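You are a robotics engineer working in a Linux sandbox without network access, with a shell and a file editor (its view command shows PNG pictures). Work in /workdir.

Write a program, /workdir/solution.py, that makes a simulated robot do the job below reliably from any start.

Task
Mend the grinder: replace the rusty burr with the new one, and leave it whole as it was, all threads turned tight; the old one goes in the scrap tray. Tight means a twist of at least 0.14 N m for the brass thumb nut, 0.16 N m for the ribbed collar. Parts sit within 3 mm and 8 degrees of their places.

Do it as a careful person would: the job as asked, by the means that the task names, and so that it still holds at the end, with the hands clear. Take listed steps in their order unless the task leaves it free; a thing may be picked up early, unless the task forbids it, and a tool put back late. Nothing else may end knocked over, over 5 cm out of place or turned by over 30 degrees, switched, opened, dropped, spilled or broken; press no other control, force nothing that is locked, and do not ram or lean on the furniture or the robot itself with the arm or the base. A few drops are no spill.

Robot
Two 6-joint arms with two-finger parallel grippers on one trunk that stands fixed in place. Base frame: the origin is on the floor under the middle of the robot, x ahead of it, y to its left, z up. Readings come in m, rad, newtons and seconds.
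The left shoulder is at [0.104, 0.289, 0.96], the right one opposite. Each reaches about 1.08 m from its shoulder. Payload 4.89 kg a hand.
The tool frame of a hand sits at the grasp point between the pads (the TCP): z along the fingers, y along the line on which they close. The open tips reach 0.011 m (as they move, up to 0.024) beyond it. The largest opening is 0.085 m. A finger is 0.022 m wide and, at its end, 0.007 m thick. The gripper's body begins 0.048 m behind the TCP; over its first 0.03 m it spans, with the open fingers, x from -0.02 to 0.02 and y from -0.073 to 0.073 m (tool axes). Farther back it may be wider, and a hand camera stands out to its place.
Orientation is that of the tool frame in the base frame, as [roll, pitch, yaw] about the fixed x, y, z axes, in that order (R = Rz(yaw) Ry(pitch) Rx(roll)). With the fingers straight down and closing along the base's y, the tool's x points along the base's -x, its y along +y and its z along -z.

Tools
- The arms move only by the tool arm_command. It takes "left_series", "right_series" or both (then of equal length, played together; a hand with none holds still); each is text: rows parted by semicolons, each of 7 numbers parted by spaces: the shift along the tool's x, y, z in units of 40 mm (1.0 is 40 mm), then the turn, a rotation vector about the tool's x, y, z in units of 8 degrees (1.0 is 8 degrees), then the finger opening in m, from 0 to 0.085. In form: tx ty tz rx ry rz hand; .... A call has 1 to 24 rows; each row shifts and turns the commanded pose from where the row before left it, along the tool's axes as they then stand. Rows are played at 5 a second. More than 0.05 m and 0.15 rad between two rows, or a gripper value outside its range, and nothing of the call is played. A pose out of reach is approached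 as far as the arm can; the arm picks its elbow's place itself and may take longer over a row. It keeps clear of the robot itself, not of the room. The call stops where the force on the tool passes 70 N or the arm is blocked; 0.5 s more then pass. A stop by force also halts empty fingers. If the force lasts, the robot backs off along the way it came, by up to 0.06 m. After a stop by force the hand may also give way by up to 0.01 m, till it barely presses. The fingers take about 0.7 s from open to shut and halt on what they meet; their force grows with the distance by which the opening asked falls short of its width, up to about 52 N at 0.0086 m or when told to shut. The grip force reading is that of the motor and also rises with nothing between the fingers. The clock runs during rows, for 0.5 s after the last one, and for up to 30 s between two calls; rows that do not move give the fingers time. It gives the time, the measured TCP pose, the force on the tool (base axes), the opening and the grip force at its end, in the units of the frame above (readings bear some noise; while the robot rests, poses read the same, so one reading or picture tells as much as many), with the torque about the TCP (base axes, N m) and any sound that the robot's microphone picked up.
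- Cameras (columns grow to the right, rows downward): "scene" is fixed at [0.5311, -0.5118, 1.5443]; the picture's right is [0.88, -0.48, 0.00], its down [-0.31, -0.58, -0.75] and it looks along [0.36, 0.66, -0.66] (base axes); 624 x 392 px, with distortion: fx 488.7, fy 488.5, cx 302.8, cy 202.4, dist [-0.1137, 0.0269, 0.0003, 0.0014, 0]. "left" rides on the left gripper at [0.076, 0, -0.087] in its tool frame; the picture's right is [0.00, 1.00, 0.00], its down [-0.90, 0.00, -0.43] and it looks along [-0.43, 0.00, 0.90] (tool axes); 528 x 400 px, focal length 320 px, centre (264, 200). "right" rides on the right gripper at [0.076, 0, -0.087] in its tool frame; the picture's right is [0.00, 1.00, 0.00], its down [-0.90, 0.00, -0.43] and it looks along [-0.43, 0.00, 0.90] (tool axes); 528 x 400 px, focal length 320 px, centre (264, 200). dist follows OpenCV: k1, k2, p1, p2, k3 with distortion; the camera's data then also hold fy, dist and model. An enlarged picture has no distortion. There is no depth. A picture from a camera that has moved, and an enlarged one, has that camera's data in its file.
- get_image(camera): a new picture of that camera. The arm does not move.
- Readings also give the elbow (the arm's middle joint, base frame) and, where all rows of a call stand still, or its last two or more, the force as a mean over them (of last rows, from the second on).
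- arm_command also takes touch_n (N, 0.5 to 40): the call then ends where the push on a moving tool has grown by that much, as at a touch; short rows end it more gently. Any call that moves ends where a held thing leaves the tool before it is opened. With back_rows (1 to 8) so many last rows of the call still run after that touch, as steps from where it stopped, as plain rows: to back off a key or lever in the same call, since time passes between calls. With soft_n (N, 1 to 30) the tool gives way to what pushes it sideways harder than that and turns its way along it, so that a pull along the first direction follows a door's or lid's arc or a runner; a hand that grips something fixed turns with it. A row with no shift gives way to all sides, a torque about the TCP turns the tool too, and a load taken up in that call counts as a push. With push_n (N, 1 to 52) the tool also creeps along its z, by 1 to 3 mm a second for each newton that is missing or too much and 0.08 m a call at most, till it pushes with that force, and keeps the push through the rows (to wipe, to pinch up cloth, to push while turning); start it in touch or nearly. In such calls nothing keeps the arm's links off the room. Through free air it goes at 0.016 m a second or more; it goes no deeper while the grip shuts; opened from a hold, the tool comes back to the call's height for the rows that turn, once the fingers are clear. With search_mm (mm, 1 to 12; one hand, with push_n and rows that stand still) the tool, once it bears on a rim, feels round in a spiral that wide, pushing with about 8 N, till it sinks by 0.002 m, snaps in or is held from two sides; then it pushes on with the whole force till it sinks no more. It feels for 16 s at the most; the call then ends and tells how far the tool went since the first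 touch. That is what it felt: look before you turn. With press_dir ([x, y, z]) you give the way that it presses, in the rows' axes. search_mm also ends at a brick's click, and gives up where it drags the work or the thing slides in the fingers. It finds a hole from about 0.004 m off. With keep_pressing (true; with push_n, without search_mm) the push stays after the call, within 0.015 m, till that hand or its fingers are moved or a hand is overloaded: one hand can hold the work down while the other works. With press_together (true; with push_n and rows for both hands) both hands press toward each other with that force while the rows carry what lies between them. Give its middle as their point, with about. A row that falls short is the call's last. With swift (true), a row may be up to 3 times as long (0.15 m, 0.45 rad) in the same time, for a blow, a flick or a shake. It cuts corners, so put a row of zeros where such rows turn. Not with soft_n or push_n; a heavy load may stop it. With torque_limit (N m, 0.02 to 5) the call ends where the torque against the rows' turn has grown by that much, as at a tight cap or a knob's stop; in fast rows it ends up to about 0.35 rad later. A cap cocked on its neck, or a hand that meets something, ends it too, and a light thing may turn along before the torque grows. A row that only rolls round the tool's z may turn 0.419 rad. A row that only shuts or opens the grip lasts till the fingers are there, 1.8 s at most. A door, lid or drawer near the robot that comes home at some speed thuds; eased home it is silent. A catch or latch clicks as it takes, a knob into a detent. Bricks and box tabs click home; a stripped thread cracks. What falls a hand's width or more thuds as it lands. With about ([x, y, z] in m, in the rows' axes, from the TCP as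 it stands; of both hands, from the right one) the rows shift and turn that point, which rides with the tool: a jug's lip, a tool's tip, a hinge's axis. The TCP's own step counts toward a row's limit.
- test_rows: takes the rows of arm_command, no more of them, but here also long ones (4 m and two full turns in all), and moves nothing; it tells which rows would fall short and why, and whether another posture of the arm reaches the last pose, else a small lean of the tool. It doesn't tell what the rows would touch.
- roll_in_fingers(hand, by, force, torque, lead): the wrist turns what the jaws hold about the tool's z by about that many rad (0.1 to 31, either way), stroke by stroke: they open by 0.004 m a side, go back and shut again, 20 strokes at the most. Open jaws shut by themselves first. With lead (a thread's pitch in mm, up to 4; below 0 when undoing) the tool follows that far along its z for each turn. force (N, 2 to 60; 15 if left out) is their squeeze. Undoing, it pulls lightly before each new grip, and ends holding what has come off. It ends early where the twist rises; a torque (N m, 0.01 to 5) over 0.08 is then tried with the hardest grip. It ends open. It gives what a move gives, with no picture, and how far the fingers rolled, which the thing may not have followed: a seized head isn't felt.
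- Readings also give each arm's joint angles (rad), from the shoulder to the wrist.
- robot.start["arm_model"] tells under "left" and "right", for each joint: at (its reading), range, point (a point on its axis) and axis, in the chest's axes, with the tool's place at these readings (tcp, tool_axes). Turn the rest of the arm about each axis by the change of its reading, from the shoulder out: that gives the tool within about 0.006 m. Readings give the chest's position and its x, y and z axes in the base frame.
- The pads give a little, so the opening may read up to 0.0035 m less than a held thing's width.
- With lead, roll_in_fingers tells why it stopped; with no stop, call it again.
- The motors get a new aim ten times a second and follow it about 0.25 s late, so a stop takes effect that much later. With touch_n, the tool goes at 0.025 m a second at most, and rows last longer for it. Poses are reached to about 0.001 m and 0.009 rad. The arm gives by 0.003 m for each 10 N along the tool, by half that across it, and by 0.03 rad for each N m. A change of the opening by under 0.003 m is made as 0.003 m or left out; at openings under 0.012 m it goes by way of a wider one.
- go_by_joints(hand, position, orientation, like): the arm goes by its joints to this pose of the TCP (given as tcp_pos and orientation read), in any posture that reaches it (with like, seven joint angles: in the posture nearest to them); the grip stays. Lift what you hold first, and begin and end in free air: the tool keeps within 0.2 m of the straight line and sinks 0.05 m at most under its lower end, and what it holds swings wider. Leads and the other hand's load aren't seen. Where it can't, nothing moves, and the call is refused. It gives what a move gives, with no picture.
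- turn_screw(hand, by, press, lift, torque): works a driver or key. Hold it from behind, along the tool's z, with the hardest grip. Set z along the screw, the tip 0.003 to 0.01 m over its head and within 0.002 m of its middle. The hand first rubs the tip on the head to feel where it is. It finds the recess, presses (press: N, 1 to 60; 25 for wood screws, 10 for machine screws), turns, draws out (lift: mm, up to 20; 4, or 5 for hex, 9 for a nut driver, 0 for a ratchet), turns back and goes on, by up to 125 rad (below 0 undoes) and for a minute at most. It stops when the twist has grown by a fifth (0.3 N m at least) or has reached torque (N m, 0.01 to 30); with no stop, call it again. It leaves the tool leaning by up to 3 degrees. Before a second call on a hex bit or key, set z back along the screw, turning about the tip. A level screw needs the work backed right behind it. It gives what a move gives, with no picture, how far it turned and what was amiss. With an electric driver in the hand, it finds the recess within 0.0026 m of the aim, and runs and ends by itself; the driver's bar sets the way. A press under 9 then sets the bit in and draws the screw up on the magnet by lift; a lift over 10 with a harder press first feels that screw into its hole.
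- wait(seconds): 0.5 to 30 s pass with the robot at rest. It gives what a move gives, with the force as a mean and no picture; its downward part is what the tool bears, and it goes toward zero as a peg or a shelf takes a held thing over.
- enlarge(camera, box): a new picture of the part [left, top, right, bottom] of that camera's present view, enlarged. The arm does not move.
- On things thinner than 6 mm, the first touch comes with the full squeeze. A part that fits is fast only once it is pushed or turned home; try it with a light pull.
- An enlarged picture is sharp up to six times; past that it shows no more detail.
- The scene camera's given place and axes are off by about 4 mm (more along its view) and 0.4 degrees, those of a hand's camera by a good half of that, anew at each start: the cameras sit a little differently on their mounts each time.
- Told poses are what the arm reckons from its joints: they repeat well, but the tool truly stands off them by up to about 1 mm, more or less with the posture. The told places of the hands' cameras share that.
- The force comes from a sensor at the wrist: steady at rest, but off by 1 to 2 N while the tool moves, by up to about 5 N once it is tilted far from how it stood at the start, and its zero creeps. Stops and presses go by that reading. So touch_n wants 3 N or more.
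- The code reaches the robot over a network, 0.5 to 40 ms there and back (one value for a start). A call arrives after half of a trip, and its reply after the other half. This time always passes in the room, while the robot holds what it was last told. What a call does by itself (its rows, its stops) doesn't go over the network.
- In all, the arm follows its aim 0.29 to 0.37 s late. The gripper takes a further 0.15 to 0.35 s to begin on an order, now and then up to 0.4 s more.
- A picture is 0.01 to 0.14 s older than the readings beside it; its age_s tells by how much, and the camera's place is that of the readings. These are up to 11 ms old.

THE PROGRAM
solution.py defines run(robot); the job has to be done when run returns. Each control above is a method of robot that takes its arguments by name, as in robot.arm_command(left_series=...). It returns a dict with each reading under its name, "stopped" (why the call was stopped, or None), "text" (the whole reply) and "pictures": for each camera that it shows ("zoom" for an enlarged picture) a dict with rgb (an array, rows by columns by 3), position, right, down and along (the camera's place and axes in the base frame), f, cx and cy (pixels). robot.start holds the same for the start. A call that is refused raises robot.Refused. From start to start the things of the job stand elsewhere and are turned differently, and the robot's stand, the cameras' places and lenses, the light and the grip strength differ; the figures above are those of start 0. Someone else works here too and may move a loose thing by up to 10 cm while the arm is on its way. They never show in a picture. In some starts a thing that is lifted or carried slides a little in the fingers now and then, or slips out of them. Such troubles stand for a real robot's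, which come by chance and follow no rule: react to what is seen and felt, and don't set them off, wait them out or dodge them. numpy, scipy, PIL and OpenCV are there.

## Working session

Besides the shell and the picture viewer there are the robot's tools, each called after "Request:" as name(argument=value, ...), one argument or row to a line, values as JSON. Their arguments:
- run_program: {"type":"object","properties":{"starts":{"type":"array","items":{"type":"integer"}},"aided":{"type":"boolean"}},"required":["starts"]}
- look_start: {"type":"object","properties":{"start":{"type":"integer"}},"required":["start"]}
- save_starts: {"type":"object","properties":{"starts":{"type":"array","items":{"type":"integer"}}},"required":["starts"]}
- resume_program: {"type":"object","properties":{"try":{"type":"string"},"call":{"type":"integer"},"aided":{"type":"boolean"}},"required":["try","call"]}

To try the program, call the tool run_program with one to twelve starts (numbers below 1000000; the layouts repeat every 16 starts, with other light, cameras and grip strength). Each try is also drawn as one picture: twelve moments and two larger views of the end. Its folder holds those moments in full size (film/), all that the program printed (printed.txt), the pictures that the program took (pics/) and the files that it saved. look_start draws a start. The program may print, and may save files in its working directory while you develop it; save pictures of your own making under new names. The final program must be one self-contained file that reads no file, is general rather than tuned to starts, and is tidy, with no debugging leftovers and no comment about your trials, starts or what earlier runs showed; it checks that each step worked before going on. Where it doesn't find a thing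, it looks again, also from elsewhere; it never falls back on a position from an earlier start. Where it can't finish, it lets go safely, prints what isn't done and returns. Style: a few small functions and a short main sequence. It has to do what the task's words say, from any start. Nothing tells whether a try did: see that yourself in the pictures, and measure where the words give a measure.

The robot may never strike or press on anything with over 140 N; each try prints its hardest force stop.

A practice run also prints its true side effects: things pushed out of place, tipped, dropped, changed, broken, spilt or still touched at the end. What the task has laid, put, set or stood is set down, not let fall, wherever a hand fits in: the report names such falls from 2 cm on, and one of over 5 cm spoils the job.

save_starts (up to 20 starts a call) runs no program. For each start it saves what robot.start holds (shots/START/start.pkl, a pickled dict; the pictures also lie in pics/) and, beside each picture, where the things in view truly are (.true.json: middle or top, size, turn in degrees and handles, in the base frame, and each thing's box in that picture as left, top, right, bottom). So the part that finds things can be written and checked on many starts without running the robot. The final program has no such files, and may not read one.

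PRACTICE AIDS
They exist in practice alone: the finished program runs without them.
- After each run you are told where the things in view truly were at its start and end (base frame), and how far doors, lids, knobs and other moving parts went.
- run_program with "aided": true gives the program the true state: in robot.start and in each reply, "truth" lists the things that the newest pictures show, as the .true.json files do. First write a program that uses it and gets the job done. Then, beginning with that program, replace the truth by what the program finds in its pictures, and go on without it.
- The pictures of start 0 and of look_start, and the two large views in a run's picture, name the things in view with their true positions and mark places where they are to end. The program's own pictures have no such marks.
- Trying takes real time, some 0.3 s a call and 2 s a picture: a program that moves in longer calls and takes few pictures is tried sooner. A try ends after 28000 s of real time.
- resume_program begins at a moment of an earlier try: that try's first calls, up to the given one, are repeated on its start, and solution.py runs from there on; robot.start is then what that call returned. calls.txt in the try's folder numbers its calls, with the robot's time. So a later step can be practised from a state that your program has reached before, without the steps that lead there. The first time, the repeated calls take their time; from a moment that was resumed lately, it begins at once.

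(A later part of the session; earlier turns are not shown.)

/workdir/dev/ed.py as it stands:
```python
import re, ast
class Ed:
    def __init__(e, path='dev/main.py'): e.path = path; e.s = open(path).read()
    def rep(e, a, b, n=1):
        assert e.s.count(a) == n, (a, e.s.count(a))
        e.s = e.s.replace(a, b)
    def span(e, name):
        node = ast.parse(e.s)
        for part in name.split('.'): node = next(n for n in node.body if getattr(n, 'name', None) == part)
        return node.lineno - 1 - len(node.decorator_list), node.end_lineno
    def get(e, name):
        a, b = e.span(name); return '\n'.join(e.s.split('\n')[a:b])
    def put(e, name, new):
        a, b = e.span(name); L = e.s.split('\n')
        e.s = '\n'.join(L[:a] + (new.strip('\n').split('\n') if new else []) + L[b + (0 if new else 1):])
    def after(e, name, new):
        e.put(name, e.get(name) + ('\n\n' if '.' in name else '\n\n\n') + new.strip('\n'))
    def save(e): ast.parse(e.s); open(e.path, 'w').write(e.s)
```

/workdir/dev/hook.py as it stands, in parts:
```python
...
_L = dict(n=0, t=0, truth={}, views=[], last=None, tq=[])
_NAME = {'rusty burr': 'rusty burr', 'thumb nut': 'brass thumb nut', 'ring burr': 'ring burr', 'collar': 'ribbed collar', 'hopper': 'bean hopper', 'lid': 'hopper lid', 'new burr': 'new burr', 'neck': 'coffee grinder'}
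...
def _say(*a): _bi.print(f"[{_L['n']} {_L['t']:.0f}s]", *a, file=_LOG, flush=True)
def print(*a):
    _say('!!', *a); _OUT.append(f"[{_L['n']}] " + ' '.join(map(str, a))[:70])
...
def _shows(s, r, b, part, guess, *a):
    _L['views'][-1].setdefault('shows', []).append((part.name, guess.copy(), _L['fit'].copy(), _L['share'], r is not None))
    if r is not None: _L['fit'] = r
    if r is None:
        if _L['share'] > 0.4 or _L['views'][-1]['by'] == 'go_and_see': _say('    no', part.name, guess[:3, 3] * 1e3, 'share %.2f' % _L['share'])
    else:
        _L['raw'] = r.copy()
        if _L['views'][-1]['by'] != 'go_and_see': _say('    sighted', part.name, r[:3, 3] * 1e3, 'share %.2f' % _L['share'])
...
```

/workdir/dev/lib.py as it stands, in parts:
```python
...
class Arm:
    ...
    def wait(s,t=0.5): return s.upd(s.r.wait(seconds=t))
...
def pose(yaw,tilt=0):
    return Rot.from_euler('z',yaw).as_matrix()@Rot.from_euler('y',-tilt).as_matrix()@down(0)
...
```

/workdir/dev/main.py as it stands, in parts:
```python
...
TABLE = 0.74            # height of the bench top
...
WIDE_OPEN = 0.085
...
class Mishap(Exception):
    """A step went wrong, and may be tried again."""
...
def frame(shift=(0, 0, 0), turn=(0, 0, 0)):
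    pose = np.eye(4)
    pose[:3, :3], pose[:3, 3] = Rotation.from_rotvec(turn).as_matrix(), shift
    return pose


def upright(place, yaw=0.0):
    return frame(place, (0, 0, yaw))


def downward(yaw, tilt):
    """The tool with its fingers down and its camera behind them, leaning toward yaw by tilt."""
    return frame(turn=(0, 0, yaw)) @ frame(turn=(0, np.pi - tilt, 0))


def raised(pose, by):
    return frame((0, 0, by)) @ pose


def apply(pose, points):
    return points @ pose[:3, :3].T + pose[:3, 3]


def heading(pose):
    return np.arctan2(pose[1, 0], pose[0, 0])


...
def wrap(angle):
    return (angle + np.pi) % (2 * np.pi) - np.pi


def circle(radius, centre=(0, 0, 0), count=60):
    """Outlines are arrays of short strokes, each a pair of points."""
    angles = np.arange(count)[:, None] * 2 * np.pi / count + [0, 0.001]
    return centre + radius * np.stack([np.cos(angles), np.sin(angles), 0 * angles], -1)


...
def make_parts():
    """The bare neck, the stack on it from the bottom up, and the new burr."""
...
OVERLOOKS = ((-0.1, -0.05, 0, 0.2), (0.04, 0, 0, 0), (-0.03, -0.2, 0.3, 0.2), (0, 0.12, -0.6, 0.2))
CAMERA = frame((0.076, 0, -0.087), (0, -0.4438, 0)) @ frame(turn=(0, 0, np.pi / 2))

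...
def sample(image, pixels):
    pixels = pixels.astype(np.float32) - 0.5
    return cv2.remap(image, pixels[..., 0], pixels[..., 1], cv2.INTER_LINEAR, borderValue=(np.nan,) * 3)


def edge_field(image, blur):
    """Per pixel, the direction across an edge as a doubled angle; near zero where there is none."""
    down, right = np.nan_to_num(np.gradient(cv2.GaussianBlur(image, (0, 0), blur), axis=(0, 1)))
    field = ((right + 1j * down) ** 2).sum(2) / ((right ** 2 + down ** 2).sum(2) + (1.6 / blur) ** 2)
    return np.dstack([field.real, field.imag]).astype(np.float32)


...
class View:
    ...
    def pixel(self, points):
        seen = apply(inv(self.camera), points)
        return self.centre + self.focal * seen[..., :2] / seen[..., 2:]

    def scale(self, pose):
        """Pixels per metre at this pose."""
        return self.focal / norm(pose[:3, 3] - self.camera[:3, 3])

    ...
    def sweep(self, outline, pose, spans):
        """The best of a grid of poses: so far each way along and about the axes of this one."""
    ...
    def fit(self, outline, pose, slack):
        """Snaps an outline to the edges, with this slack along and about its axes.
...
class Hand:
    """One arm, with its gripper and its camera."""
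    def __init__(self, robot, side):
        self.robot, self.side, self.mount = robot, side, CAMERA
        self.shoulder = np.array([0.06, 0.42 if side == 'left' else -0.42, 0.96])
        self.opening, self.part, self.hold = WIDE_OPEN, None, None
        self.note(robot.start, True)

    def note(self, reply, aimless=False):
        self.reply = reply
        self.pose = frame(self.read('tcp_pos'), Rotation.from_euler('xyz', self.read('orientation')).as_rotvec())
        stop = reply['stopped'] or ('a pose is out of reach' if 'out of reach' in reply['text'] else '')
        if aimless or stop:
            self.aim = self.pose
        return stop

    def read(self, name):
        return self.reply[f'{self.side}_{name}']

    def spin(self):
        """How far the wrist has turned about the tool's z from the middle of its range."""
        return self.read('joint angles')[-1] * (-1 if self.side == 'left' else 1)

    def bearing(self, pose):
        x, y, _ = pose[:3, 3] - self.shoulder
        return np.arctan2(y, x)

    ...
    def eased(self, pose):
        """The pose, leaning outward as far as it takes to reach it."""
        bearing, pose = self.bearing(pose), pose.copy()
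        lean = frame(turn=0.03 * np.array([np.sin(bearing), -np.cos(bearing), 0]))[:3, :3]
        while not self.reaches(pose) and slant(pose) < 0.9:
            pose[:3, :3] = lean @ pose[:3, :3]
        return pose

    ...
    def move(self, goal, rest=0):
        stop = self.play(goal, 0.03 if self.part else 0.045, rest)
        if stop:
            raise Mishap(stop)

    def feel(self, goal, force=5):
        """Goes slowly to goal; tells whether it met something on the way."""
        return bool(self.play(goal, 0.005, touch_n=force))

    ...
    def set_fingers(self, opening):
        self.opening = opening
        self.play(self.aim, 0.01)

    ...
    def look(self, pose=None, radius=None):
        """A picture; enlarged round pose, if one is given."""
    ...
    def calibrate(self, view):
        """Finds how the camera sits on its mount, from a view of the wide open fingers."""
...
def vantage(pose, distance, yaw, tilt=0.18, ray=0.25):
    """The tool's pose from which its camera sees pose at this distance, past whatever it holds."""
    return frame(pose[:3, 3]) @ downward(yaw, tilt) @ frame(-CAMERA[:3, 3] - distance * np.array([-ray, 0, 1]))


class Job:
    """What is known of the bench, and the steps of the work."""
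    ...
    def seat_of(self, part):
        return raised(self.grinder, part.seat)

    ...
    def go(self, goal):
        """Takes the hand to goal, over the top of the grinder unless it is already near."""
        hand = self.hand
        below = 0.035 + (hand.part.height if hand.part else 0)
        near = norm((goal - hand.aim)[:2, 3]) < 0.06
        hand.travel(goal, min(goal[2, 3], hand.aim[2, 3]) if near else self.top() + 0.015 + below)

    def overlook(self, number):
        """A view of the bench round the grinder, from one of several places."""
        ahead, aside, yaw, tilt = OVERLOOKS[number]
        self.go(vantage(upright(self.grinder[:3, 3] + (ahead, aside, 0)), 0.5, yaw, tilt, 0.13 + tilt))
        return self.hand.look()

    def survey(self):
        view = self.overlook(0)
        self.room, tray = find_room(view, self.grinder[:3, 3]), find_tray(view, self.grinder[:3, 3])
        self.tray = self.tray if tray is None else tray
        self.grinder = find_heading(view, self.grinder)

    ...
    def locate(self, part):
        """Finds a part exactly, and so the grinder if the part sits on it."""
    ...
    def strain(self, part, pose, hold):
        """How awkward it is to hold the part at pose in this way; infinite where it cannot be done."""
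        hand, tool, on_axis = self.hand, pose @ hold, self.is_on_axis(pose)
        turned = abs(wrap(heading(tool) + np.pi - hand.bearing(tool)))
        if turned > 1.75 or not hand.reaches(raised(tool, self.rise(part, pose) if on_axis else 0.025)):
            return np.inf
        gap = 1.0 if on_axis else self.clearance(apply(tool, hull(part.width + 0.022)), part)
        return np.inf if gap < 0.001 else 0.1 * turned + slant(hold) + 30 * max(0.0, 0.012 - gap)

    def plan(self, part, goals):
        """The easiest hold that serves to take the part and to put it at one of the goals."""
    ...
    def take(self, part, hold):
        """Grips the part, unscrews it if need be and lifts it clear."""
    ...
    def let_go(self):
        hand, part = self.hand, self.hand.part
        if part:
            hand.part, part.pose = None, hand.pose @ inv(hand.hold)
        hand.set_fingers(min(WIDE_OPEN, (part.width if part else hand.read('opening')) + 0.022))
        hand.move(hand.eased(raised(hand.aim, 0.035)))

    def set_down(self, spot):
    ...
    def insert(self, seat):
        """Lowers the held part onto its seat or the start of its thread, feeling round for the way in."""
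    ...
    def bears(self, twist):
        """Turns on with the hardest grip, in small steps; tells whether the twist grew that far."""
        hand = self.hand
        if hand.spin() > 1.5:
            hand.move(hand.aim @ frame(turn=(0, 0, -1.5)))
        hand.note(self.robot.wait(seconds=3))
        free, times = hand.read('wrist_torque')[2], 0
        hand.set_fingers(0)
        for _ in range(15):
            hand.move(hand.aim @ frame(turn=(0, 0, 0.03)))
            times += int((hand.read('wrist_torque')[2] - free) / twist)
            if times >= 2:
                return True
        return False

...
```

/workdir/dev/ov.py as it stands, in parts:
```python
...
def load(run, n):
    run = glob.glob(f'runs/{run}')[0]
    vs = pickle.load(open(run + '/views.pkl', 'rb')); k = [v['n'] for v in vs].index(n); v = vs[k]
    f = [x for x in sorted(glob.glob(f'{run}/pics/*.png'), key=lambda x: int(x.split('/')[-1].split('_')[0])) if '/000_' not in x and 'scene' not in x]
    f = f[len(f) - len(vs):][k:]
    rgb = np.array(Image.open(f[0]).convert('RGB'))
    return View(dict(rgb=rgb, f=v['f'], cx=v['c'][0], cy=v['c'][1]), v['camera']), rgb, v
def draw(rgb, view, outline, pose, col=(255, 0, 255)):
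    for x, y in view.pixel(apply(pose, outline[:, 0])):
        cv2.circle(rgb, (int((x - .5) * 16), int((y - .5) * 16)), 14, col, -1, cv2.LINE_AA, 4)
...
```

View /workdir/runs/026_start42/film.png

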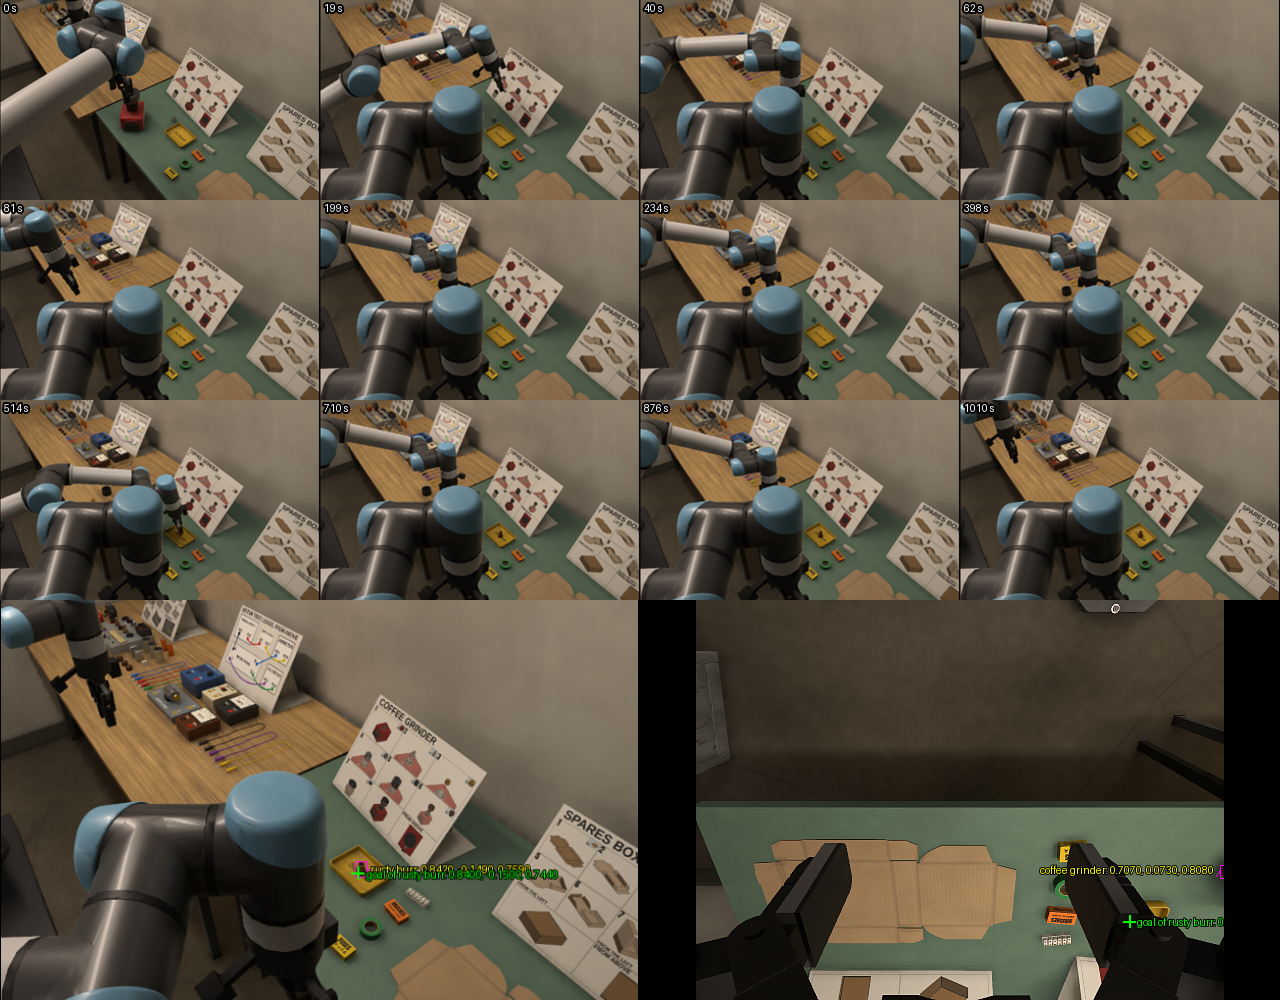

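```bash
cd /workdir; cp dev/main.py dev/main_026.py; grep -E "=====" runs/026_start49/log.txt | tr '\n' ' '; cat > dev/adopt.py <<'EOF'

# ======== development: take up a resumed state from the truth ========
def adopt(robot, side='left', stack=()):
    start = dict(robot.get_image(camera='right')); pics = dict(start['pictures'])
    start = dict(robot.get_image(camera='left')); start['pictures'] = {**pics, **start['pictures']}
    robot.start = start
    job = Job(robot); job.hand = hand = Hand(robot, side)
    truth = {t['name']: t for t in robot.get_image(camera='scene')['truth'] + start['truth']}
    g = truth['coffee grinder']
    job.grinder = upright((*g['centre'][:2], TABLE), np.radians(g['yaw'])) @ frame((0, 0.0055, 0))
    job.stack = [job.neck] + [p for p in job.parts if p.name in stack]
    for n in (2, 3, 0):
        view = job.overlook(n); truth.update({t['name']: t for t in _L['last']['truth']})
    hand.calibrate(view); job.survey()
    for p in job.stack: p.pose = job.seat_of(p)
    for p in job.parts:
        t = truth.get(_NAME[p.name])
        if p not in job.stack and t: p.pose = upright((*t['centre'][:2], t['foot_top_z'][0] + p.height), heading(job.grinder)); p.measured = True
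    return job
def part_of(job, name): return next(p for p in job.parts if p.name == name)
EOF
cat > dev/exp_view.py <<'EOF'
def _run(robot):
    job = adopt(robot); hand = job.hand; other = Hand(robot, 'right')
    P = np.array([0.52, 0.05, 1.12])
    for name in ('thumb nut', 'new burr', 'ring burr', 'collar', 'hopper', 'lid'):
        part = part_of(job, name); job.locate(part); home = part.pose.copy()
        hold = job.plan(part, [part.pose]); job.take(part, hold)
        job.go(frame(P + (0, 0.15, 0)) @ downward(0, 0))
        hand.move(frame(P) @ downward(0, 0) @ frame(turn=(1.1, 0, 0)), rest=2)
        mid = hand.pose @ inv(hand.hold) @ frame((0, 0, -part.height / 2))
        for k, (tilt, yaw) in enumerate(((1.2, np.pi / 2), (0.75, 0.5))):
            goal = frame(mid[:3, 3]) @ downward(yaw, tilt) @ frame(turn=(0, 0, -1.2)) @ frame(-CAMERA[:3, 3] - 0.24 * np.array([-0.25, 0, 1]))
            other.move(goal, rest=2)
            other.look(mid, 1.3 * max(part.radius, part.height / 2) + 0.004); _L['views'][-1]['mid'] = mid; _L['views'][-1]['name'] = name
        other.move(frame((0.42, -0.35, 1.2)) @ downward(0, 0))
        hand.move(frame(P + (0, 0.15, 0)) @ downward(0, 0))
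        job.set_down(home)
EOF
cat dev/main.py dev/hook.py dev/adopt.py dev/exp_view.py > solution.py
python3 - <<'EOF'
import sys; sys.path.insert(0,'dev')
from main import *
np.set_printoptions(precision=2, suppress=True)
print(downward(0,0) @ frame(turn=(1.1,0,0)))
EOF
```

```text
[20 21s] ===== put_aside lid [40 50s] ===== put_aside hopper [60 77s] ===== put_aside collar [82 216s] ===== put_aside ring burr [102 244s] ===== put_aside thumb nut [125 480s] ===== scrap rusty burr [146 507s] ===== mount new burr [169 550s] ===== mount thumb nut [195 750s] ===== mount ring burr [215 777s] ===== mount collar [240 909s] ===== mount hopper [259 933s] ===== mount lid [278 960s] ===== scrap rusty burr [[-1.    0.    0.    0.  ]
 [ 0.    0.45 -0.89  0.  ]
 [-0.   -0.89 -0.45  0.  ]
 [ 0.    0.    0.    1.  ]]
```

Request:
resume_program(
  try="runs/026_start49",
  call=146,
  aided=true,
)

```text
start 49: the program ran to its end; ended at 507 s after 2 calls; force stops 0; side effects: none; picture: runs/027_start49/film.png
truly, at the start (base frame, m): coffee grinder middle [0.848, 0.271, 0.808], turned -83.0 degrees; new burr middle [0.803, 0.032, 0.755], turned 155.0 degrees; bean hopper middle [0.853, 0.272, 0.899], turned -83.0 degrees; hopper lid middle [0.853, 0.272, 0.941], turned -83.0 degrees; ribbed collar middle [0.853, 0.272, 0.857], turned -83.0 degrees; scrap top [0.913, 0.081, 0.744], turned -109.0 degrees
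truly, at the end (base frame, m): coffee grinder middle [0.848, 0.271, 0.808], turned -83.0 degrees; new burr middle [0.803, 0.032, 0.755], turned 155.0 degrees; ring burr middle [0.873, 0.501, 0.752], turned -83.0 degrees; bean hopper middle [0.713, 0.281, 0.775], turned -83.0 degrees; hopper lid middle [0.733, 0.152, 0.754], turned -14.0 degrees; brass thumb nut middle [0.722, 0.031, 0.747], turned -81.0 degrees; ribbed collar middle [0.752, 0.521, 0.758], turned -82.0 degrees; rusty burr middle [0.912, 0.081, 0.759], turned -109.0 degrees; scrap top [0.913, 0.081, 0.744], turned -109.0 degrees; scrap tray middle [0.913, 0.081, 0.751], turned -109.0 degrees; grinder leaflet middle [1.165, 0.08, 0.873], turned -91.0 degrees; white connector strip middle [0.945, -0.145, 0.748], turned -82.0 degrees; orange carton middle [0.875, -0.145, 0.749], turned -96.0 degrees; green tape roll middle [0.797, -0.145, 0.749], turned -90.0 degrees; yellow carton middle [0.715, -0.145, 0.749], turned -86.0 degrees; spares box lid flap middle [0.83, -0.264, 0.741], turned to 0.0 degrees (shut 90.0, open 0.0)
truly, parts that move: spares box lid flap turns from 90 (shut) to 0 (open) degrees: 0 at the start, 0 to 0 on the way, 0 at the end; spares box lid turns from 90 (shut) to 0 (open) degrees: 0 at the start, 0 to 0 on the way, 0 at the end; spares box left lid wing turns from 90 (shut) to 0 (open) degrees: 0 at the start, 0 to 0 on the way, 0 at the end; spares box right lid wing turns from 90 (shut) to 0 (open) degrees: 0 at the start, 0 to 0 on the way, 0 at the end
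robot.start, True)
    ~~~~~~~~~^^^^^^^^^^^^^^^^^^^
  File "solution.py", line 346, in note
    self.pose = frame(self.read('tcp_pos'), Rotation.from_euler('xyz', self.read('orientation')).as_rotvec())
                      ~~~~~~~~~^^^^^^^^^^^
  File "solution.py", line 353, in read
    return self.reply[f'{self.side}_{name}']
           ~~~~~~~~~~^^^^^^^^^^^^^^^^^^^^^^^
KeyError: 'left_tcp_pos'
```

```bash
cd /workdir; python3 - <<'EOF'
s = open('dev/adopt.py').read()
s = s.replace("    robot.start = start\n", "    robot.start = {**robot.wait(seconds=0.5), 'pictures': start['pictures']}\n")
open('dev/adopt.py', 'w').write(s)
EOF
cat dev/main.py dev/hook.py dev/adopt.py dev/exp_view.py > solution.py
```

```text
(no output)
```

Request:
resume_program(
  try="runs/026_start49",
  call=146,
  aided=true,
)

```text
start 49: the program ran to its end; ended at 725 s after 119 calls; force stops 0; side effects: cg hopper is still touched; picture: runs/028_start49/film.png
truly, at the start (base frame, m): coffee grinder middle [0.848, 0.271, 0.808], turned -83.0 degrees; new burr middle [0.803, 0.032, 0.755], turned 155.0 degrees; bean hopper middle [0.853, 0.272, 0.899], turned -83.0 degrees; hopper lid middle [0.853, 0.272, 0.941], turned -83.0 degrees; ribbed collar middle [0.853, 0.272, 0.857], turned -83.0 degrees; scrap top [0.913, 0.081, 0.744], turned -109.0 degrees
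truly, at the end (base frame, m): coffee grinder middle [0.848, 0.271, 0.808], turned -83.0 degrees; new burr middle [0.803, 0.032, 0.755], turned 154.0 degrees; ring burr middle [0.873, 0.501, 0.752], turned -83.0 degrees; bean hopper middle [0.519, 0.001, 1.141], turned -62.0 degrees; hopper lid middle [0.733, 0.152, 0.754], turned -14.0 degrees; brass thumb nut middle [0.723, 0.031, 0.747], turned -81.0 degrees; ribbed collar middle [0.752, 0.52, 0.758], turned -83.0 degrees; rusty burr middle [0.912, 0.081, 0.759], turned -109.0 degrees; scrap top [0.913, 0.081, 0.744], turned -109.0 degrees
truly, parts that move: spares box lid flap turns from 90 (shut) to 0 (open) degrees: 0 at the start, 0 to 0 on the way, 0 at the end; spares box left lid wing turns from 90 (shut) to 0 (open) degrees: 0 at the start, 0 to 0 on the way, 0 at the end
Traceback (most recent call last):
  File "solution.py", line 994, in run
    try: _run(_Robot(robot))
         ~~~~^^^^^^^^^^^^^^^
  File "solution.py", line 1030, in _run
    other.move(goal, rest=2)
    ~~~~~~~~~~^^^^^^^^^^^^^^
  File "solution.py", line 397, in move
    raise Mishap(stop)
<run_path>.Mishap: a pose is out of reach
```

```bash
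cd /workdir; cat > dev/t15.py <<'EOF'
import sys, glob, pickle; sys.path.insert(0, 'dev')
from main import *
from ov import load
from PIL import Image
run = sys.argv[1]
vs = [v for v in pickle.load(open(f'runs/{run}/views.pkl', 'rb')) if 'mid' in v]
ims = []
for v in vs:
    view, rgb, _ = load(run, v['n']); print(v['n'], v['name'], 'px/mm %.2f' % (view.scale(v['mid']) / 1e3), rgb.shape)
    ims.append(cv2.resize((255 * (rgb / 255) ** 0.7).astype(np.uint8), (396, 300), interpolation=cv2.INTER_AREA))
while len(ims) % 4: ims.append(0 * ims[0])
Image.fromarray(np.vstack([np.hstack(ims[k:k + 4]) for k in range(0, len(ims), 4)])).save('dev/o.png')
EOF
python3 dev/t15.py 028_start49
```

```text
24 thumb nut px/mm 7.73 (400, 528, 3)
26 thumb nut px/mm 7.73 (400, 528, 3)
48 new burr px/mm 7.80 (400, 528, 3)
50 new burr px/mm 7.67 (400, 528, 3)
72 ring burr px/mm 5.66 (400, 528, 3)
74 ring burr px/mm 5.67 (400, 528, 3)
96 collar px/mm 4.80 (400, 528, 3)
98 collar px/mm 4.78 (400, 528, 3)
```

View /workdir/dev/o.png

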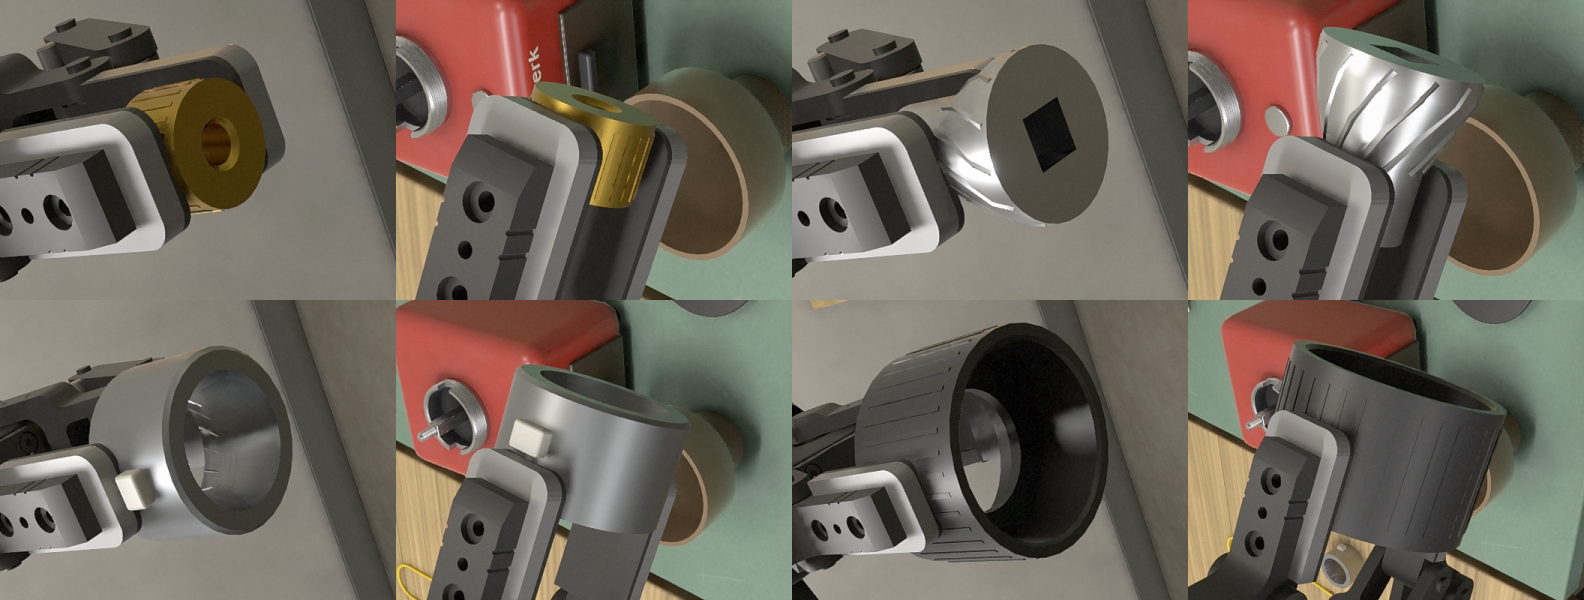

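```bash
cd /workdir; cat > dev/t16.py <<'EOF'
import sys, glob, pickle; sys.path.insert(0, 'dev')
from main import *
from ov import load, draw
from PIL import Image
np.set_printoptions(precision=2, suppress=True)
parts = {p.name: p for p in make_parts()}
ims = []
for n, name, R in ((24, 'thumb nut', 0.0105), (48, 'new burr', 0.0135), (72, 'ring burr', 0.0204), (96, 'collar', 0.0288)):
    view, rgb, v = load('028_start49', n); p = parts[name]
    foot = v['mid'] @ frame((0, 0, -p.height / 2))
    out = circle(R, count=90)
    pose = view.sweep(out, foot, (0.006, 0.006, 0, 0, 0, 0))
    for _ in range(2): pose, share = view.fit(out, pose, (0.005, 0.005, 0.003, 0.03, 0.03, 0))
    field = edge_field(view.rgb, 1.0)
    def resp(o):
        px = view.pixel(apply(pose, o)); g = np.gradient(view.rgb, axis=(0, 1)); mag = np.sqrt((g[0] ** 2 + g[1] ** 2).sum(2)).astype(np.float32)
        return np.median(sample(mag, px[None, :, 0]))
    rs = np.arange(0.002, R - 0.001, 0.0001); sc = np.array([resp(circle(r)) for r in rs])
    pk = [(round(rs[k] * 1e3, 1), round(float(sc[k]), 1)) for k in range(1, len(rs) - 1) if sc[k] > max(sc[k - 1], sc[k + 1]) and sc[k] > 0.4 * sc.max()]
    print(name, 'share %.2f' % share, 'off', (pose - foot)[:3, 3] * 1e3, 'inner radii', pk)
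    im = (255 * (rgb / 255) ** 0.7).astype(np.uint8); draw(im, view, out, pose)
    ims.append(im)
view, rgb, v = load('028_start49', 50); p = parts['new burr']
foot = v['mid'] @ frame((0, 0, -p.height / 2)); out = circle(0.0135, count=90)
pose = view.sweep(out, foot, (0.006, 0.006, 0.006, 0, 0, 0)); pose, share = view.fit(out, pose, (0.005, 0.005, 0.003, 0.03, 0.03, 0))
im = (255 * (rgb / 255) ** 0.7).astype(np.uint8)
for r, z in ((13.5, 0), (12.8, 4), (8.8, 16), (8.8, 30)): draw(im, view, circle(r / 1e3, (0, 0, z / 1e3)), pose)
Image.fromarray(np.hstack([ims[2], im])).save('dev/o.png')
EOF
python3 dev/t16.py; grep -n "hopper" dev/dims*.py | head
```

```text
thumb nut share 0.90 off [ 2.26 -3.39  2.25] inner radii [(np.float64(4.4), 7.7)]
new burr share 1.00 off [ 3.59 -7.92  3.81] inner radii [(np.float64(4.5), 10.8)]
ring burr share 0.99 off [ 2.06 -1.78  2.12] inner radii [(np.float64(2.5), 2.2), (np.float64(3.1), 1.9), (np.float64(3.3), 2.0), (np.float64(3.7), 1.9), (np.float64(4.1), 1.8), (np.float64(4.7), 1.9), (np.float64(5.0), 1.7), (np.float64(5.2), 1.6), (np.float64(5.6), 1.4), (np.float64(5.8), 1.4), (np.float64(6.2), 1.5), (np.float64(6.7), 1.3), (np.float64(7.1), 1.6), (np.float64(7.3), 1.6), (np.float64(7.6), 1.6), (np.float64(7.9), 1.7), (np.float64(9.0), 1.8), (np.float64(9.5), 2.0), (np.float64(10.0), 1.9), (np.float64(10.2), 1.8), (np.float64(10.4), 1.8), (np.float64(10.8), 1.9), (np.float64(11.6), 2.2), (np.float64(11.8), 2.1), (np.float64(12.2), 2.1), (np.float64(12.6), 1.8), (np.float64(13.0), 1.7), (np.float64(13.5), 1.5), (np.float64(13.7), 1.6), (np.float64(14.4), 2.2), (np.float64(14.7), 1.8), (np.float64(15.3), 1.1), (np.float64(15.6), 1.3), (np.float64(15.8), 1.1), (np.float64(18.7), 1.0), (np.float64(19.0), 1.2)]
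collar share 1.00 off [ 2.03 -4.55  2.73] inner radii [(np.float64(23.7), 1.7), (np.float64(24.1), 2.2), (np.float64(24.3), 2.2), (np.float64(25.9), 3.4)]
dev/dims.py:9:items=[('lid','005_start0/pics/017_zoom',(0.723,0.300,0.750),0.043,.055),('hopper','005_start0/pics/022_zoom',(0.896,0.196,0.934),0.041,.055),
dev/dims2.py:11:('hopper','005_start0/pics/022_zoom',(*G,0.934),[0.041,.038]),
dev/dims3.py:23:'hopper':(['005_start0/pics/022_zoom'],(33,46),(925,945),(0.8957,0.1969)),
```

View /workdir/dev/o.png

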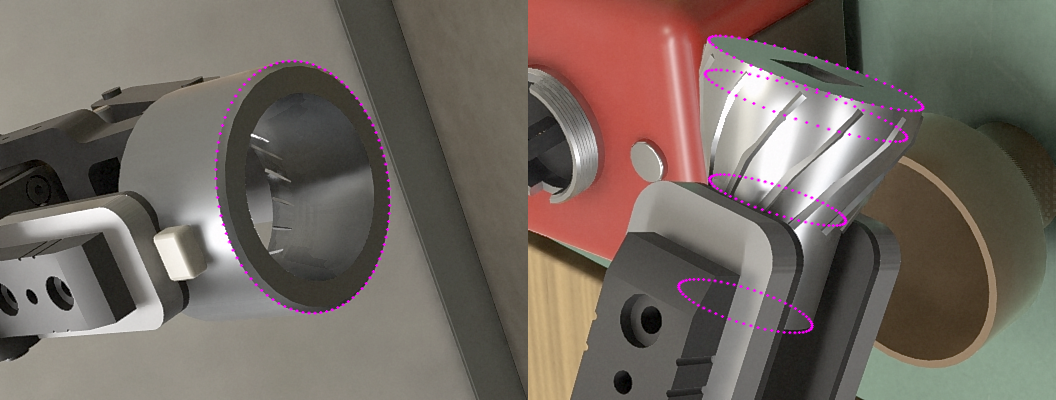

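```bash
cd /workdir; cat > dev/exp_lay.py <<'EOF'
def _run(robot):
    job = adopt(robot); hand = job.hand
    for name, (x, y), yaw in (('thumb nut', (0.72, 0.03), -1.2), ('new burr', (0.79, 0.0), -1.7), ('ring burr', (0.78, 0.44), 1.9), ('collar', (0.70, 0.56), 1.4), ('hopper', (0.72, 0.28), 1.75)):
        part = part_of(job, name); job.locate(part)
        hold = job.plan(part, [part.pose]); job.take(part, hold)
        mid = inv(hand.hold) @ frame((0, 0, -part.height / 2))
        tool = downward(yaw, -1.15); tool[:3, 3] = (x, y, TABLE + 0.06 + part.radius) - tool[:3, :3] @ mid[:3, 3]
        job.go(raised(tool, 0.15)); hand.move(tool)
        hand.feel(raised(tool, -0.08), 4); job.let_go(); hand.move(raised(hand.aim, 0.15))
        hand.move(frame(hand.aim[:3, 3]) @ downward(0, 0))
    hand.set_fingers(WIDE_OPEN)
    _say('LAID')
    for n in range(4):
        job.overlook(n); truth = {t['name']: t for t in _L['last']['truth']}
        for name in ('thumb nut', 'new burr', 'ring burr', 'collar', 'hopper'):
            t = truth.get(_NAME[name]); part = part_of(job, name)
            if t: part.pose = upright(t['centre']); n < 2 and hand.look(part.pose, 2 * part.radius + 0.01)
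            if n == 0: print(name, t and (t['centre'], t['tilt']))
    for name in ('thumb nut', 'new burr', 'ring burr', 'collar', 'hopper'):
        part = part_of(job, name)
        for turn in (0, 0.8):
            job.go(vantage(part.pose, 0.2, hand.bearing(part.pose) + turn)); hand.look(part.pose, 1.3 * part.radius + 0.012)
EOF
cat dev/main.py dev/hook.py dev/adopt.py dev/exp_lay.py > solution.py
```

```text
(no output)
```

Request:
resume_program(
  try="runs/026_start49",
  call=146,
  aided=true,
)

```text
start 49: the program ran to its end; ended at 532 s after 20 calls; force stops 0; side effects: cg nut is still touched; picture: runs/029_start49/film.png
truly, at the start (base frame, m): coffee grinder middle [0.848, 0.271, 0.808], turned -83.0 degrees; new burr middle [0.803, 0.032, 0.755], turned 155.0 degrees; bean hopper middle [0.853, 0.272, 0.899], turned -83.0 degrees; hopper lid middle [0.853, 0.272, 0.941], turned -83.0 degrees; ribbed collar middle [0.853, 0.272, 0.857], turned -83.0 degrees; scrap top [0.913, 0.081, 0.744], turned -109.0 degrees
truly, at the end (base frame, m): coffee grinder middle [0.848, 0.271, 0.808], turned -83.0 degrees; new burr middle [0.803, 0.032, 0.755], turned 155.0 degrees; ring burr middle [0.873, 0.501, 0.752], turned -83.0 degrees; bean hopper middle [0.713, 0.281, 0.775], turned -83.0 degrees; hopper lid middle [0.733, 0.152, 0.754], turned -14.0 degrees; brass thumb nut middle [0.718, 0.032, 0.852], turned -108.0 degrees; ribbed collar middle [0.752, 0.521, 0.758], turned -82.0 degrees; rusty burr middle [0.912, 0.081, 0.759], turned -109.0 degrees; scrap top [0.913, 0.081, 0.744], turned -109.0 degrees; yellow carton middle [0.715, -0.145, 0.749], turned -86.0 degrees; green tape roll middle [0.797, -0.145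, 0.749], turned -90.0 degrees; scrap tray middle [0.913, 0.081, 0.751], turned -109.0 degrees; orange carton middle [0.875, -0.145, 0.749], turned -96.0 degrees; white connector strip middle [0.945, -0.145, 0.748], turned -82.0 degrees; spares box lid flap middle [0.83, -0.264, 0.741], turned to 0.0 degrees (shut 90.0, open 0.0); spares box left lid wing middle [0.73, -0.357, 0.741], turned to 0.0 degrees (shut 90.0, open 0.0)
truly, parts that move: spares box lid flap turns from 90 (shut) to 0 (open) degrees: 0 at the start, 0 to 0 on the way, 0 at the end; spares box left lid wing turns from 90 (shut) to 0 (open) degrees: 0 at the start, 0 to 0 on the way, 0 at the end
oal, min(goal[2, 3], hand.aim[2, 3]) if near else self.top() + 0.015 + below)
    ~~~~~~~~~~~^^^^^^^^^^^^^^^^^^^^^^^^^^^^^^^^^^^^^^^^^^^^^^^^^^^^^^^^^^^^^^^^^^^^^^^^^^^^^^^
  File "solution.py", line 424, in travel
    self.move(self.eased(goal), rest=2)
    ~~~~~~~~~^^^^^^^^^^^^^^^^^^^^^^^^^^
  File "solution.py", line 397, in move
    raise Mishap(stop)
<run_path>.Mishap: a pose is out of reach
```

```bash
cd /workdir; grep -A2 REACH runs/029_start49/log.txt | cut -c1-250; tail -5 runs/029_start49/calls.txt
```

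```text
[20 532s]   REACH , approached as far as the arm can: row 7 (row 7: joint 3 at its end (1 is at the shoulder); short by 0.016 m and 0.105 rad)
right_tcp_pos: [0.3998, -
Traceback (most recent call last):
162 523.7 s enlarge
163 525.3 s arm_command
164 527.9 s arm_command
165 529.4 s arm_command
166 531.5 s arm_command
```

```bash
cd /workdir; python3 - <<'EOF'
import sys; sys.path.insert(0, 'dev')
from ed import Ed
e = Ed()
e.put('Hand.spin', '''
    def spin(self):
        """How far the wrist has turned about the tool's z from the middle of its range."""
        return -self.outward * self.read('joint angles')[-1]
''')
e.rep("""        self.shoulder = np.array([0.06, 0.42 if side == 'left' else -0.42, 0.96])
""", """        self.outward = 1 if side == 'left' else -1
        self.shoulder = np.array([0.06, 0.42 * self.outward, 0.96])
""")
e.put('Hand.reaches', '''
    def posture(self, pose):
        """For the tool at pose: how far the arm is stretched, how the wrist leans outward, and its spin."""
        x, y, z = apply(pose, WRIST) - self.shoulder
        out = np.sqrt(max(0.0, x * x + y * y - 0.133 ** 2))
        tool = frame(turn=(0, 0, -np.arctan2(y, x) - self.outward * np.arctan2(0.133, out))) @ pose
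        lean = np.arctan2(tool[0, 2], -tool[2, 2])
        link = np.array([np.cos(lean), 0, np.sin(lean)])
        return norm((out, 0, z) - 0.0997 * link), lean, np.arctan2(link @ tool[:3, 1], -link @ tool[:3, 0])

    def reaches(self, pose):
        stretch, lean, _ = self.posture(pose)
        return stretch < 0.812 and lean > -0.6
''')
e.rep("CAMERA = frame(", "WRIST = np.array([0, 0, -0.242])\nCAMERA = frame(")
e.rep("turned = abs(wrap(heading(tool) + np.pi - hand.bearing(tool)))", "turned = abs(hand.posture(tool)[2])")
e.rep("if turned > 1.75 or", "if turned > 1.9 or")
e.save()
from main import *
import pickle
for side in ('left', 'right'):
    class R: start = pickle.load(open('shots/2/start.pkl', 'rb'))
    h = Hand(R, side); print(side, h.posture(h.pose), h.spin(), h.posture(h.pose @ frame(turn=(0, 0, 1))))
EOF
sed -i "s/(0.72, 0.03), -1.2/(0.70, 0.05), -1.9/; s/(0.79, 0.0), -1.7/(0.77, 0.0), -2.2/" dev/exp_lay.py
cat dev/main.py dev/hook.py dev/adopt.py dev/exp_lay.py > solution.py
```

```text
left (np.float64(0.5611799281336414), np.float64(-7.052424350574618e-05), np.float64(-0.11928006541075252)) -0.117 (np.float64(0.5611799281336414), np.float64(-7.052424350574618e-05), np.float64(0.8807199345892476))
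right (np.float64(0.6146868389348085), np.float64(-3.852080846766008e-05), np.float64(-0.09470674940734185)) -0.098 (np.float64(0.6146868389348085), np.float64(-3.852080846766008e-05), np.float64(0.9052932505926583))
```

Request:
resume_program(
  try="runs/026_start49",
  call=146,
  aided=true,
)

```text
start 49: the program ran to its end; ended at 573 s after 40 calls; force stops 0; side effects: none; picture: runs/030_start49/film.png
truly, at the start (base frame, m): coffee grinder middle [0.848, 0.271, 0.808], turned -83.0 degrees; new burr middle [0.803, 0.032, 0.755], turned 155.0 degrees; bean hopper middle [0.853, 0.272, 0.899], turned -83.0 degrees; hopper lid middle [0.853, 0.272, 0.941], turned -83.0 degrees; ribbed collar middle [0.853, 0.272, 0.857], turned -83.0 degrees; scrap top [0.913, 0.081, 0.744], turned -109.0 degrees
truly, at the end (base frame, m): coffee grinder middle [0.848, 0.271, 0.808], turned -83.0 degrees; new burr middle [0.761, -0.012, 0.752], turned -126.0 degrees; ring burr middle [0.873, 0.501, 0.752], turned -83.0 degrees; bean hopper middle [0.713, 0.281, 0.775], turned -83.0 degrees; hopper lid middle [0.733, 0.152, 0.754], turned -14.0 degrees; brass thumb nut middle [0.698, 0.045, 0.751], turned 162.0 degrees; ribbed collar middle [0.752, 0.521, 0.758], turned -82.0 degrees; rusty burr middle [0.912, 0.081, 0.759], turned -109.0 degrees; scrap top [0.913, 0.081, 0.744], turned -109.0 degrees; yellow carton middle [0.715, -0.145, 0.749], turned -86.0 degrees; green tape roll middle [0.797, -0.145, 0.749], turned -90.0 degrees; orange carton middle [0.875, -0.145, 0.749], turned -96.0 degrees; scrap tray middle [0.913, 0.081, 0.751], turned -109.0 degrees; white connector strip middle [0.945, -0.145, 0.748], turned -82.0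 degrees; spares box lid flap middle [0.83, -0.264, 0.741], turned to 0.0 degrees (shut 90.0, open 0.0); spares box left lid wing middle [0.73, -0.357, 0.741], turned to 0.0 degrees (shut 90.0, open 0.0)
truly, parts that move: spares box lid flap turns from 90 (shut) to 0 (open) degrees: 0 at the start, 0 to 0 on the way, 0 at the end; spares box left lid wing turns from 90 (shut) to 0 (open) degrees: 0 at the start, 0 to 0 on the way, 0 at the end
Traceback (most recent call last):
  File "solution.py", line 1003, in run
    try: _run(_Robot(robot))
         ~~~~^^^^^^^^^^^^^^^
  File "solution.py", line 1037, in _run
    hand.move(frame(hand.aim[:3, 3]) @ downward(0, 0))
    ~~~~~~~~~^^^^^^^^^^^^^^^^^^^^^^^^^^^^^^^^^^^^^^^^^
  File "solution.py", line 406, in move
    raise Mishap(stop)
<run_path>.Mishap: a pose is out of reach
```

```bash
cd /workdir; grep REACH runs/030_start49/log.txt | cut -c1-200; python3 - <<'EOF'
import sys; sys.path.insert(0, 'dev')
from ed import Ed
e = Ed()
e.rep("if abs(self.spin() + Rotation.from_matrix((inv(self.aim) @ goal)[:3, :3]).as_rotvec()[2]) > 2.4:", "if abs(self.spin() - self.posture(goal)[2]) > 2.3:")
e.save()
EOF
sed -i "s/        hand.move(frame(hand.aim\[:3, 3\]) @ downward(0, 0))/        job.go(frame(hand.aim[:3, 3]) @ downward(0, 0))/" dev/exp_lay.py
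cat dev/main.py dev/hook.py dev/adopt.py dev/exp_lay.py > solution.py
```

```text
[40 573s]   REACH , approached as far as the arm can: row 6 (row 6: joint 3 at its end (1 is at the shoulder); short by 0.001 m and 0.14 rad)
```

Request:
resume_program(
  try="runs/026_start49",
  call=146,
  aided=true,
)

```text
start 49: the program ran to its end; ended at 572 s after 40 calls; force stops 0; side effects: none; picture: runs/031_start49/film.png
truly, at the start (base frame, m): coffee grinder middle [0.848, 0.271, 0.808], turned -83.0 degrees; new burr middle [0.803, 0.032, 0.755], turned 155.0 degrees; bean hopper middle [0.853, 0.272, 0.899], turned -83.0 degrees; hopper lid middle [0.853, 0.272, 0.941], turned -83.0 degrees; ribbed collar middle [0.853, 0.272, 0.857], turned -83.0 degrees; scrap top [0.913, 0.081, 0.744], turned -109.0 degrees
truly, at the end (base frame, m): coffee grinder middle [0.848, 0.271, 0.808], turned -83.0 degrees; new burr middle [0.763, -0.009, 0.752], turned -126.0 degrees; ring burr middle [0.873, 0.501, 0.752], turned -83.0 degrees; bean hopper middle [0.713, 0.281, 0.775], turned -83.0 degrees; hopper lid middle [0.733, 0.152, 0.754], turned -14.0 degrees; brass thumb nut middle [0.698, 0.044, 0.751], turned 162.0 degrees; ribbed collar middle [0.752, 0.521, 0.758], turned -82.0 degrees; rusty burr middle [0.912, 0.081, 0.759], turned -109.0 degrees; scrap top [0.913, 0.081, 0.744], turned -109.0 degrees; yellow carton middle [0.715, -0.145, 0.749], turned -86.0 degrees; green tape roll middle [0.797, -0.145, 0.749], turned -90.0 degrees; orange carton middle [0.875, -0.145, 0.749], turned -96.0 degrees; scrap tray middle [0.913, 0.081, 0.751], turned -109.0 degrees; white connector strip middle [0.945, -0.145, 0.748], turned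 -82.0 degrees; spares box lid flap middle [0.83, -0.264, 0.741], turned to 0.0 degrees (shut 90.0, open 0.0); spares box left lid wing middle [0.73, -0.357, 0.741], turned to 0.0 degrees (shut 90.0, open 0.0)
truly, parts that move: spares box lid flap turns from 90 (shut) to 0 (open) degrees: 0 at the start, 0 to 0 on the way, 0 at the end; spares box left lid wing turns from 90 (shut) to 0 (open) degrees: 0 at the start, 0 to 0 on the way, 0 at the end
oal, min(goal[2, 3], hand.aim[2, 3]) if near else self.top() + 0.015 + below)
    ~~~~~~~~~~~^^^^^^^^^^^^^^^^^^^^^^^^^^^^^^^^^^^^^^^^^^^^^^^^^^^^^^^^^^^^^^^^^^^^^^^^^^^^^^^
  File "solution.py", line 433, in travel
    self.move(self.eased(goal), rest=2)
    ~~~~~~~~~^^^^^^^^^^^^^^^^^^^^^^^^^^
  File "solution.py", line 406, in move
    raise Mishap(stop)
<run_path>.Mishap: a pose is out of reach
```

```bash
cd /workdir; python3 - <<'EOF'
import sys; sys.path.insert(0, 'dev')
from ed import Ed
e = Ed()
e.put('Hand.play', '''
    def way(self, goal, step):
        """Poses from the present aim straight to goal, at most step apart, with the wrist kept in its range."""
        start, shift = self.aim, (goal - self.aim)[:3, 3]
        swing = np.cross(start[:3, 2], goal[:3, 2])
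        swing /= np.sinc(np.arctan2(norm(swing), start[:3, 2] @ goal[:3, 2]) / np.pi)
        spin = self.posture(goal)[2] - self.posture(start)[2]
        spin += wrap(heading(inv(frame(turn=swing) @ start) @ goal) - spin)
        count = int(max(norm(shift) / step, np.hypot(norm(swing), spin) / min(0.14, 4 * step))) + 1
        return [frame(start[:3, 3] + shift * share, swing * share) @ frame(-start[:3, 3]) @ start
                @ frame(turn=(0, 0, spin * share)) for share in np.linspace(0, 1, count + 1)]

    def play(self, goal, step, rest=0, **options):
        """Goes straight to goal and rests for so many rows; gives why it was stopped, if it was."""
        poses, self.aim = self.way(goal, step) + [goal] * rest, goal
        moves = [inv(before) @ after for before, after in zip(poses, poses[1:])]
        rows = [(*move[:3, 3] / 0.04, *Rotation.from_matrix(move[:3, :3]).as_rotvec(degrees=True) / 8, self.opening)
                for move in moves]
        for first in range(0, len(rows), 24):
            series = '; '.join(' '.join(f'{value:.6f}' for value in row) for row in rows[first:first + 24])
            stop = self.note(self.robot.arm_command(**{f'{self.side}_series': series}, **options))
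            if stop:
                break
        if self.part and ('left the tool' in stop or self.read('opening') < self.part.width - 0.004):
            lost, self.part = self.part, None
            raise Mishap(f'the {lost.name} slipped out of the fingers')
        return stop
''')
e.rep("""        if abs(self.spin() - self.posture(goal)[2]) > 2.3:
            self.move(self.eased(self.aim @ frame(turn=(0, 0, -self.spin()))))
""", "")
e.put('Hand.spin', '')
e.rep("if hand.spin() > 1.5:", "if hand.posture(hand.aim)[2] > 1.5:")
e.save()
from main import *
import pickle
class R: start = pickle.load(open('shots/2/start.pkl', 'rb'))
h = Hand(R, 'left'); rng = np.random.default_rng(0); worst = 0; bad = 0; n = 0
for _ in range(500):
    a, b = [frame((rng.uniform(0.6, 0.9), rng.uniform(-0.1, 0.5), 0.95)) @ downward(rng.uniform(-3, 3), rng.uniform(0, 1.1)) @ frame(turn=(0, 0, rng.uniform(-3, 3))) for _ in (0, 1)]
    if not all(h.reaches(p) and abs(h.posture(p)[2]) < 2.9 for p in (a, b)): continue
    h.aim = a; w = h.way(b, 0.045); n += 1
    assert norm(w[-1] - b) < 1e-9 and norm(w[0] - a) < 1e-9
    worst = max(worst, max(Rotation.from_matrix((inv(p) @ q)[:3, :3]).magnitude() for p, q in zip(w, w[1:])))
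    bad += not all(h.posture(p)[0] < 0.815 and abs(h.posture(p)[2]) < 3.05 for p in w)
print(n, bad, worst)
EOF
cat dev/main.py dev/hook.py dev/adopt.py dev/exp_lay.py > solution.py
```

```text
243 0 0.13998583997191125
```

Request:
resume_program(
  try="runs/026_start49",
  call=146,
  aided=true,
)

```text
start 49: the program ran to its end; ended at 712 s after 128 calls; force stops 0; side effects: none; picture: runs/032_start49/film.png
truly, at the start (base frame, m): coffee grinder middle [0.848, 0.271, 0.808], turned -83.0 degrees; new burr middle [0.803, 0.032, 0.755], turned 155.0 degrees; bean hopper middle [0.853, 0.272, 0.899], turned -83.0 degrees; hopper lid middle [0.853, 0.272, 0.941], turned -83.0 degrees; ribbed collar middle [0.853, 0.272, 0.857], turned -83.0 degrees; scrap top [0.913, 0.081, 0.744], turned -109.0 degrees
truly, at the end (base frame, m): coffee grinder middle [0.848, 0.271, 0.808], turned -83.0 degrees; new burr middle [0.762, -0.01, 0.752], turned -126.0 degrees; ring burr middle [0.783, 0.416, 0.752], turned -5.0 degrees; bean hopper middle [0.666, 0.295, 0.775], turned 4.0 degrees; hopper lid middle [0.733, 0.152, 0.754], turned -14.0 degrees; brass thumb nut middle [0.698, 0.043, 0.751], turned 162.0 degrees; ribbed collar middle [0.706, 0.594, 0.758], turned -70.0 degrees; rusty burr middle [0.912, 0.081, 0.759], turned -109.0 degrees; scrap top [0.913, 0.081, 0.744], turned -109.0 degrees; yellow plug middle [0.836, 0.565, 0.746], turned -90.0 degrees; scrap tray middle [0.913, 0.081, 0.751], turned -109.0 degrees; yellow plug middle [0.836, 0.605, 0.746], turned -90.0 degrees; purple plug middle [0.836, 0.64, 0.746], turned -90.0 degrees; purple plug middle [0.836, 0.68, 0.746], turned -90.0 degrees; yellow lead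 middle [0.969, 0.585, 0.742]
truly, parts that move: spares box lid flap turns from 90 (shut) to 0 (open) degrees: 0 at the start, 0 to 0 on the way, 0 at the end; spares box left lid wing turns from 90 (shut) to 0 (open) degrees: 0 at the start, 0 to 0 on the way, 0 at the end
[84] thumb nut ([0.698, 0.043, 0.751], 90) | [85] new burr ([0.762, -0.01, 0.752], 101) | [86] ring burr ([0.783, 0.416, 0.752], 0) | [87] collar ([0.706, 0.594, 0.758], 180) | [88] hopper ([0.666, 0.295, 0.775], 63)
```

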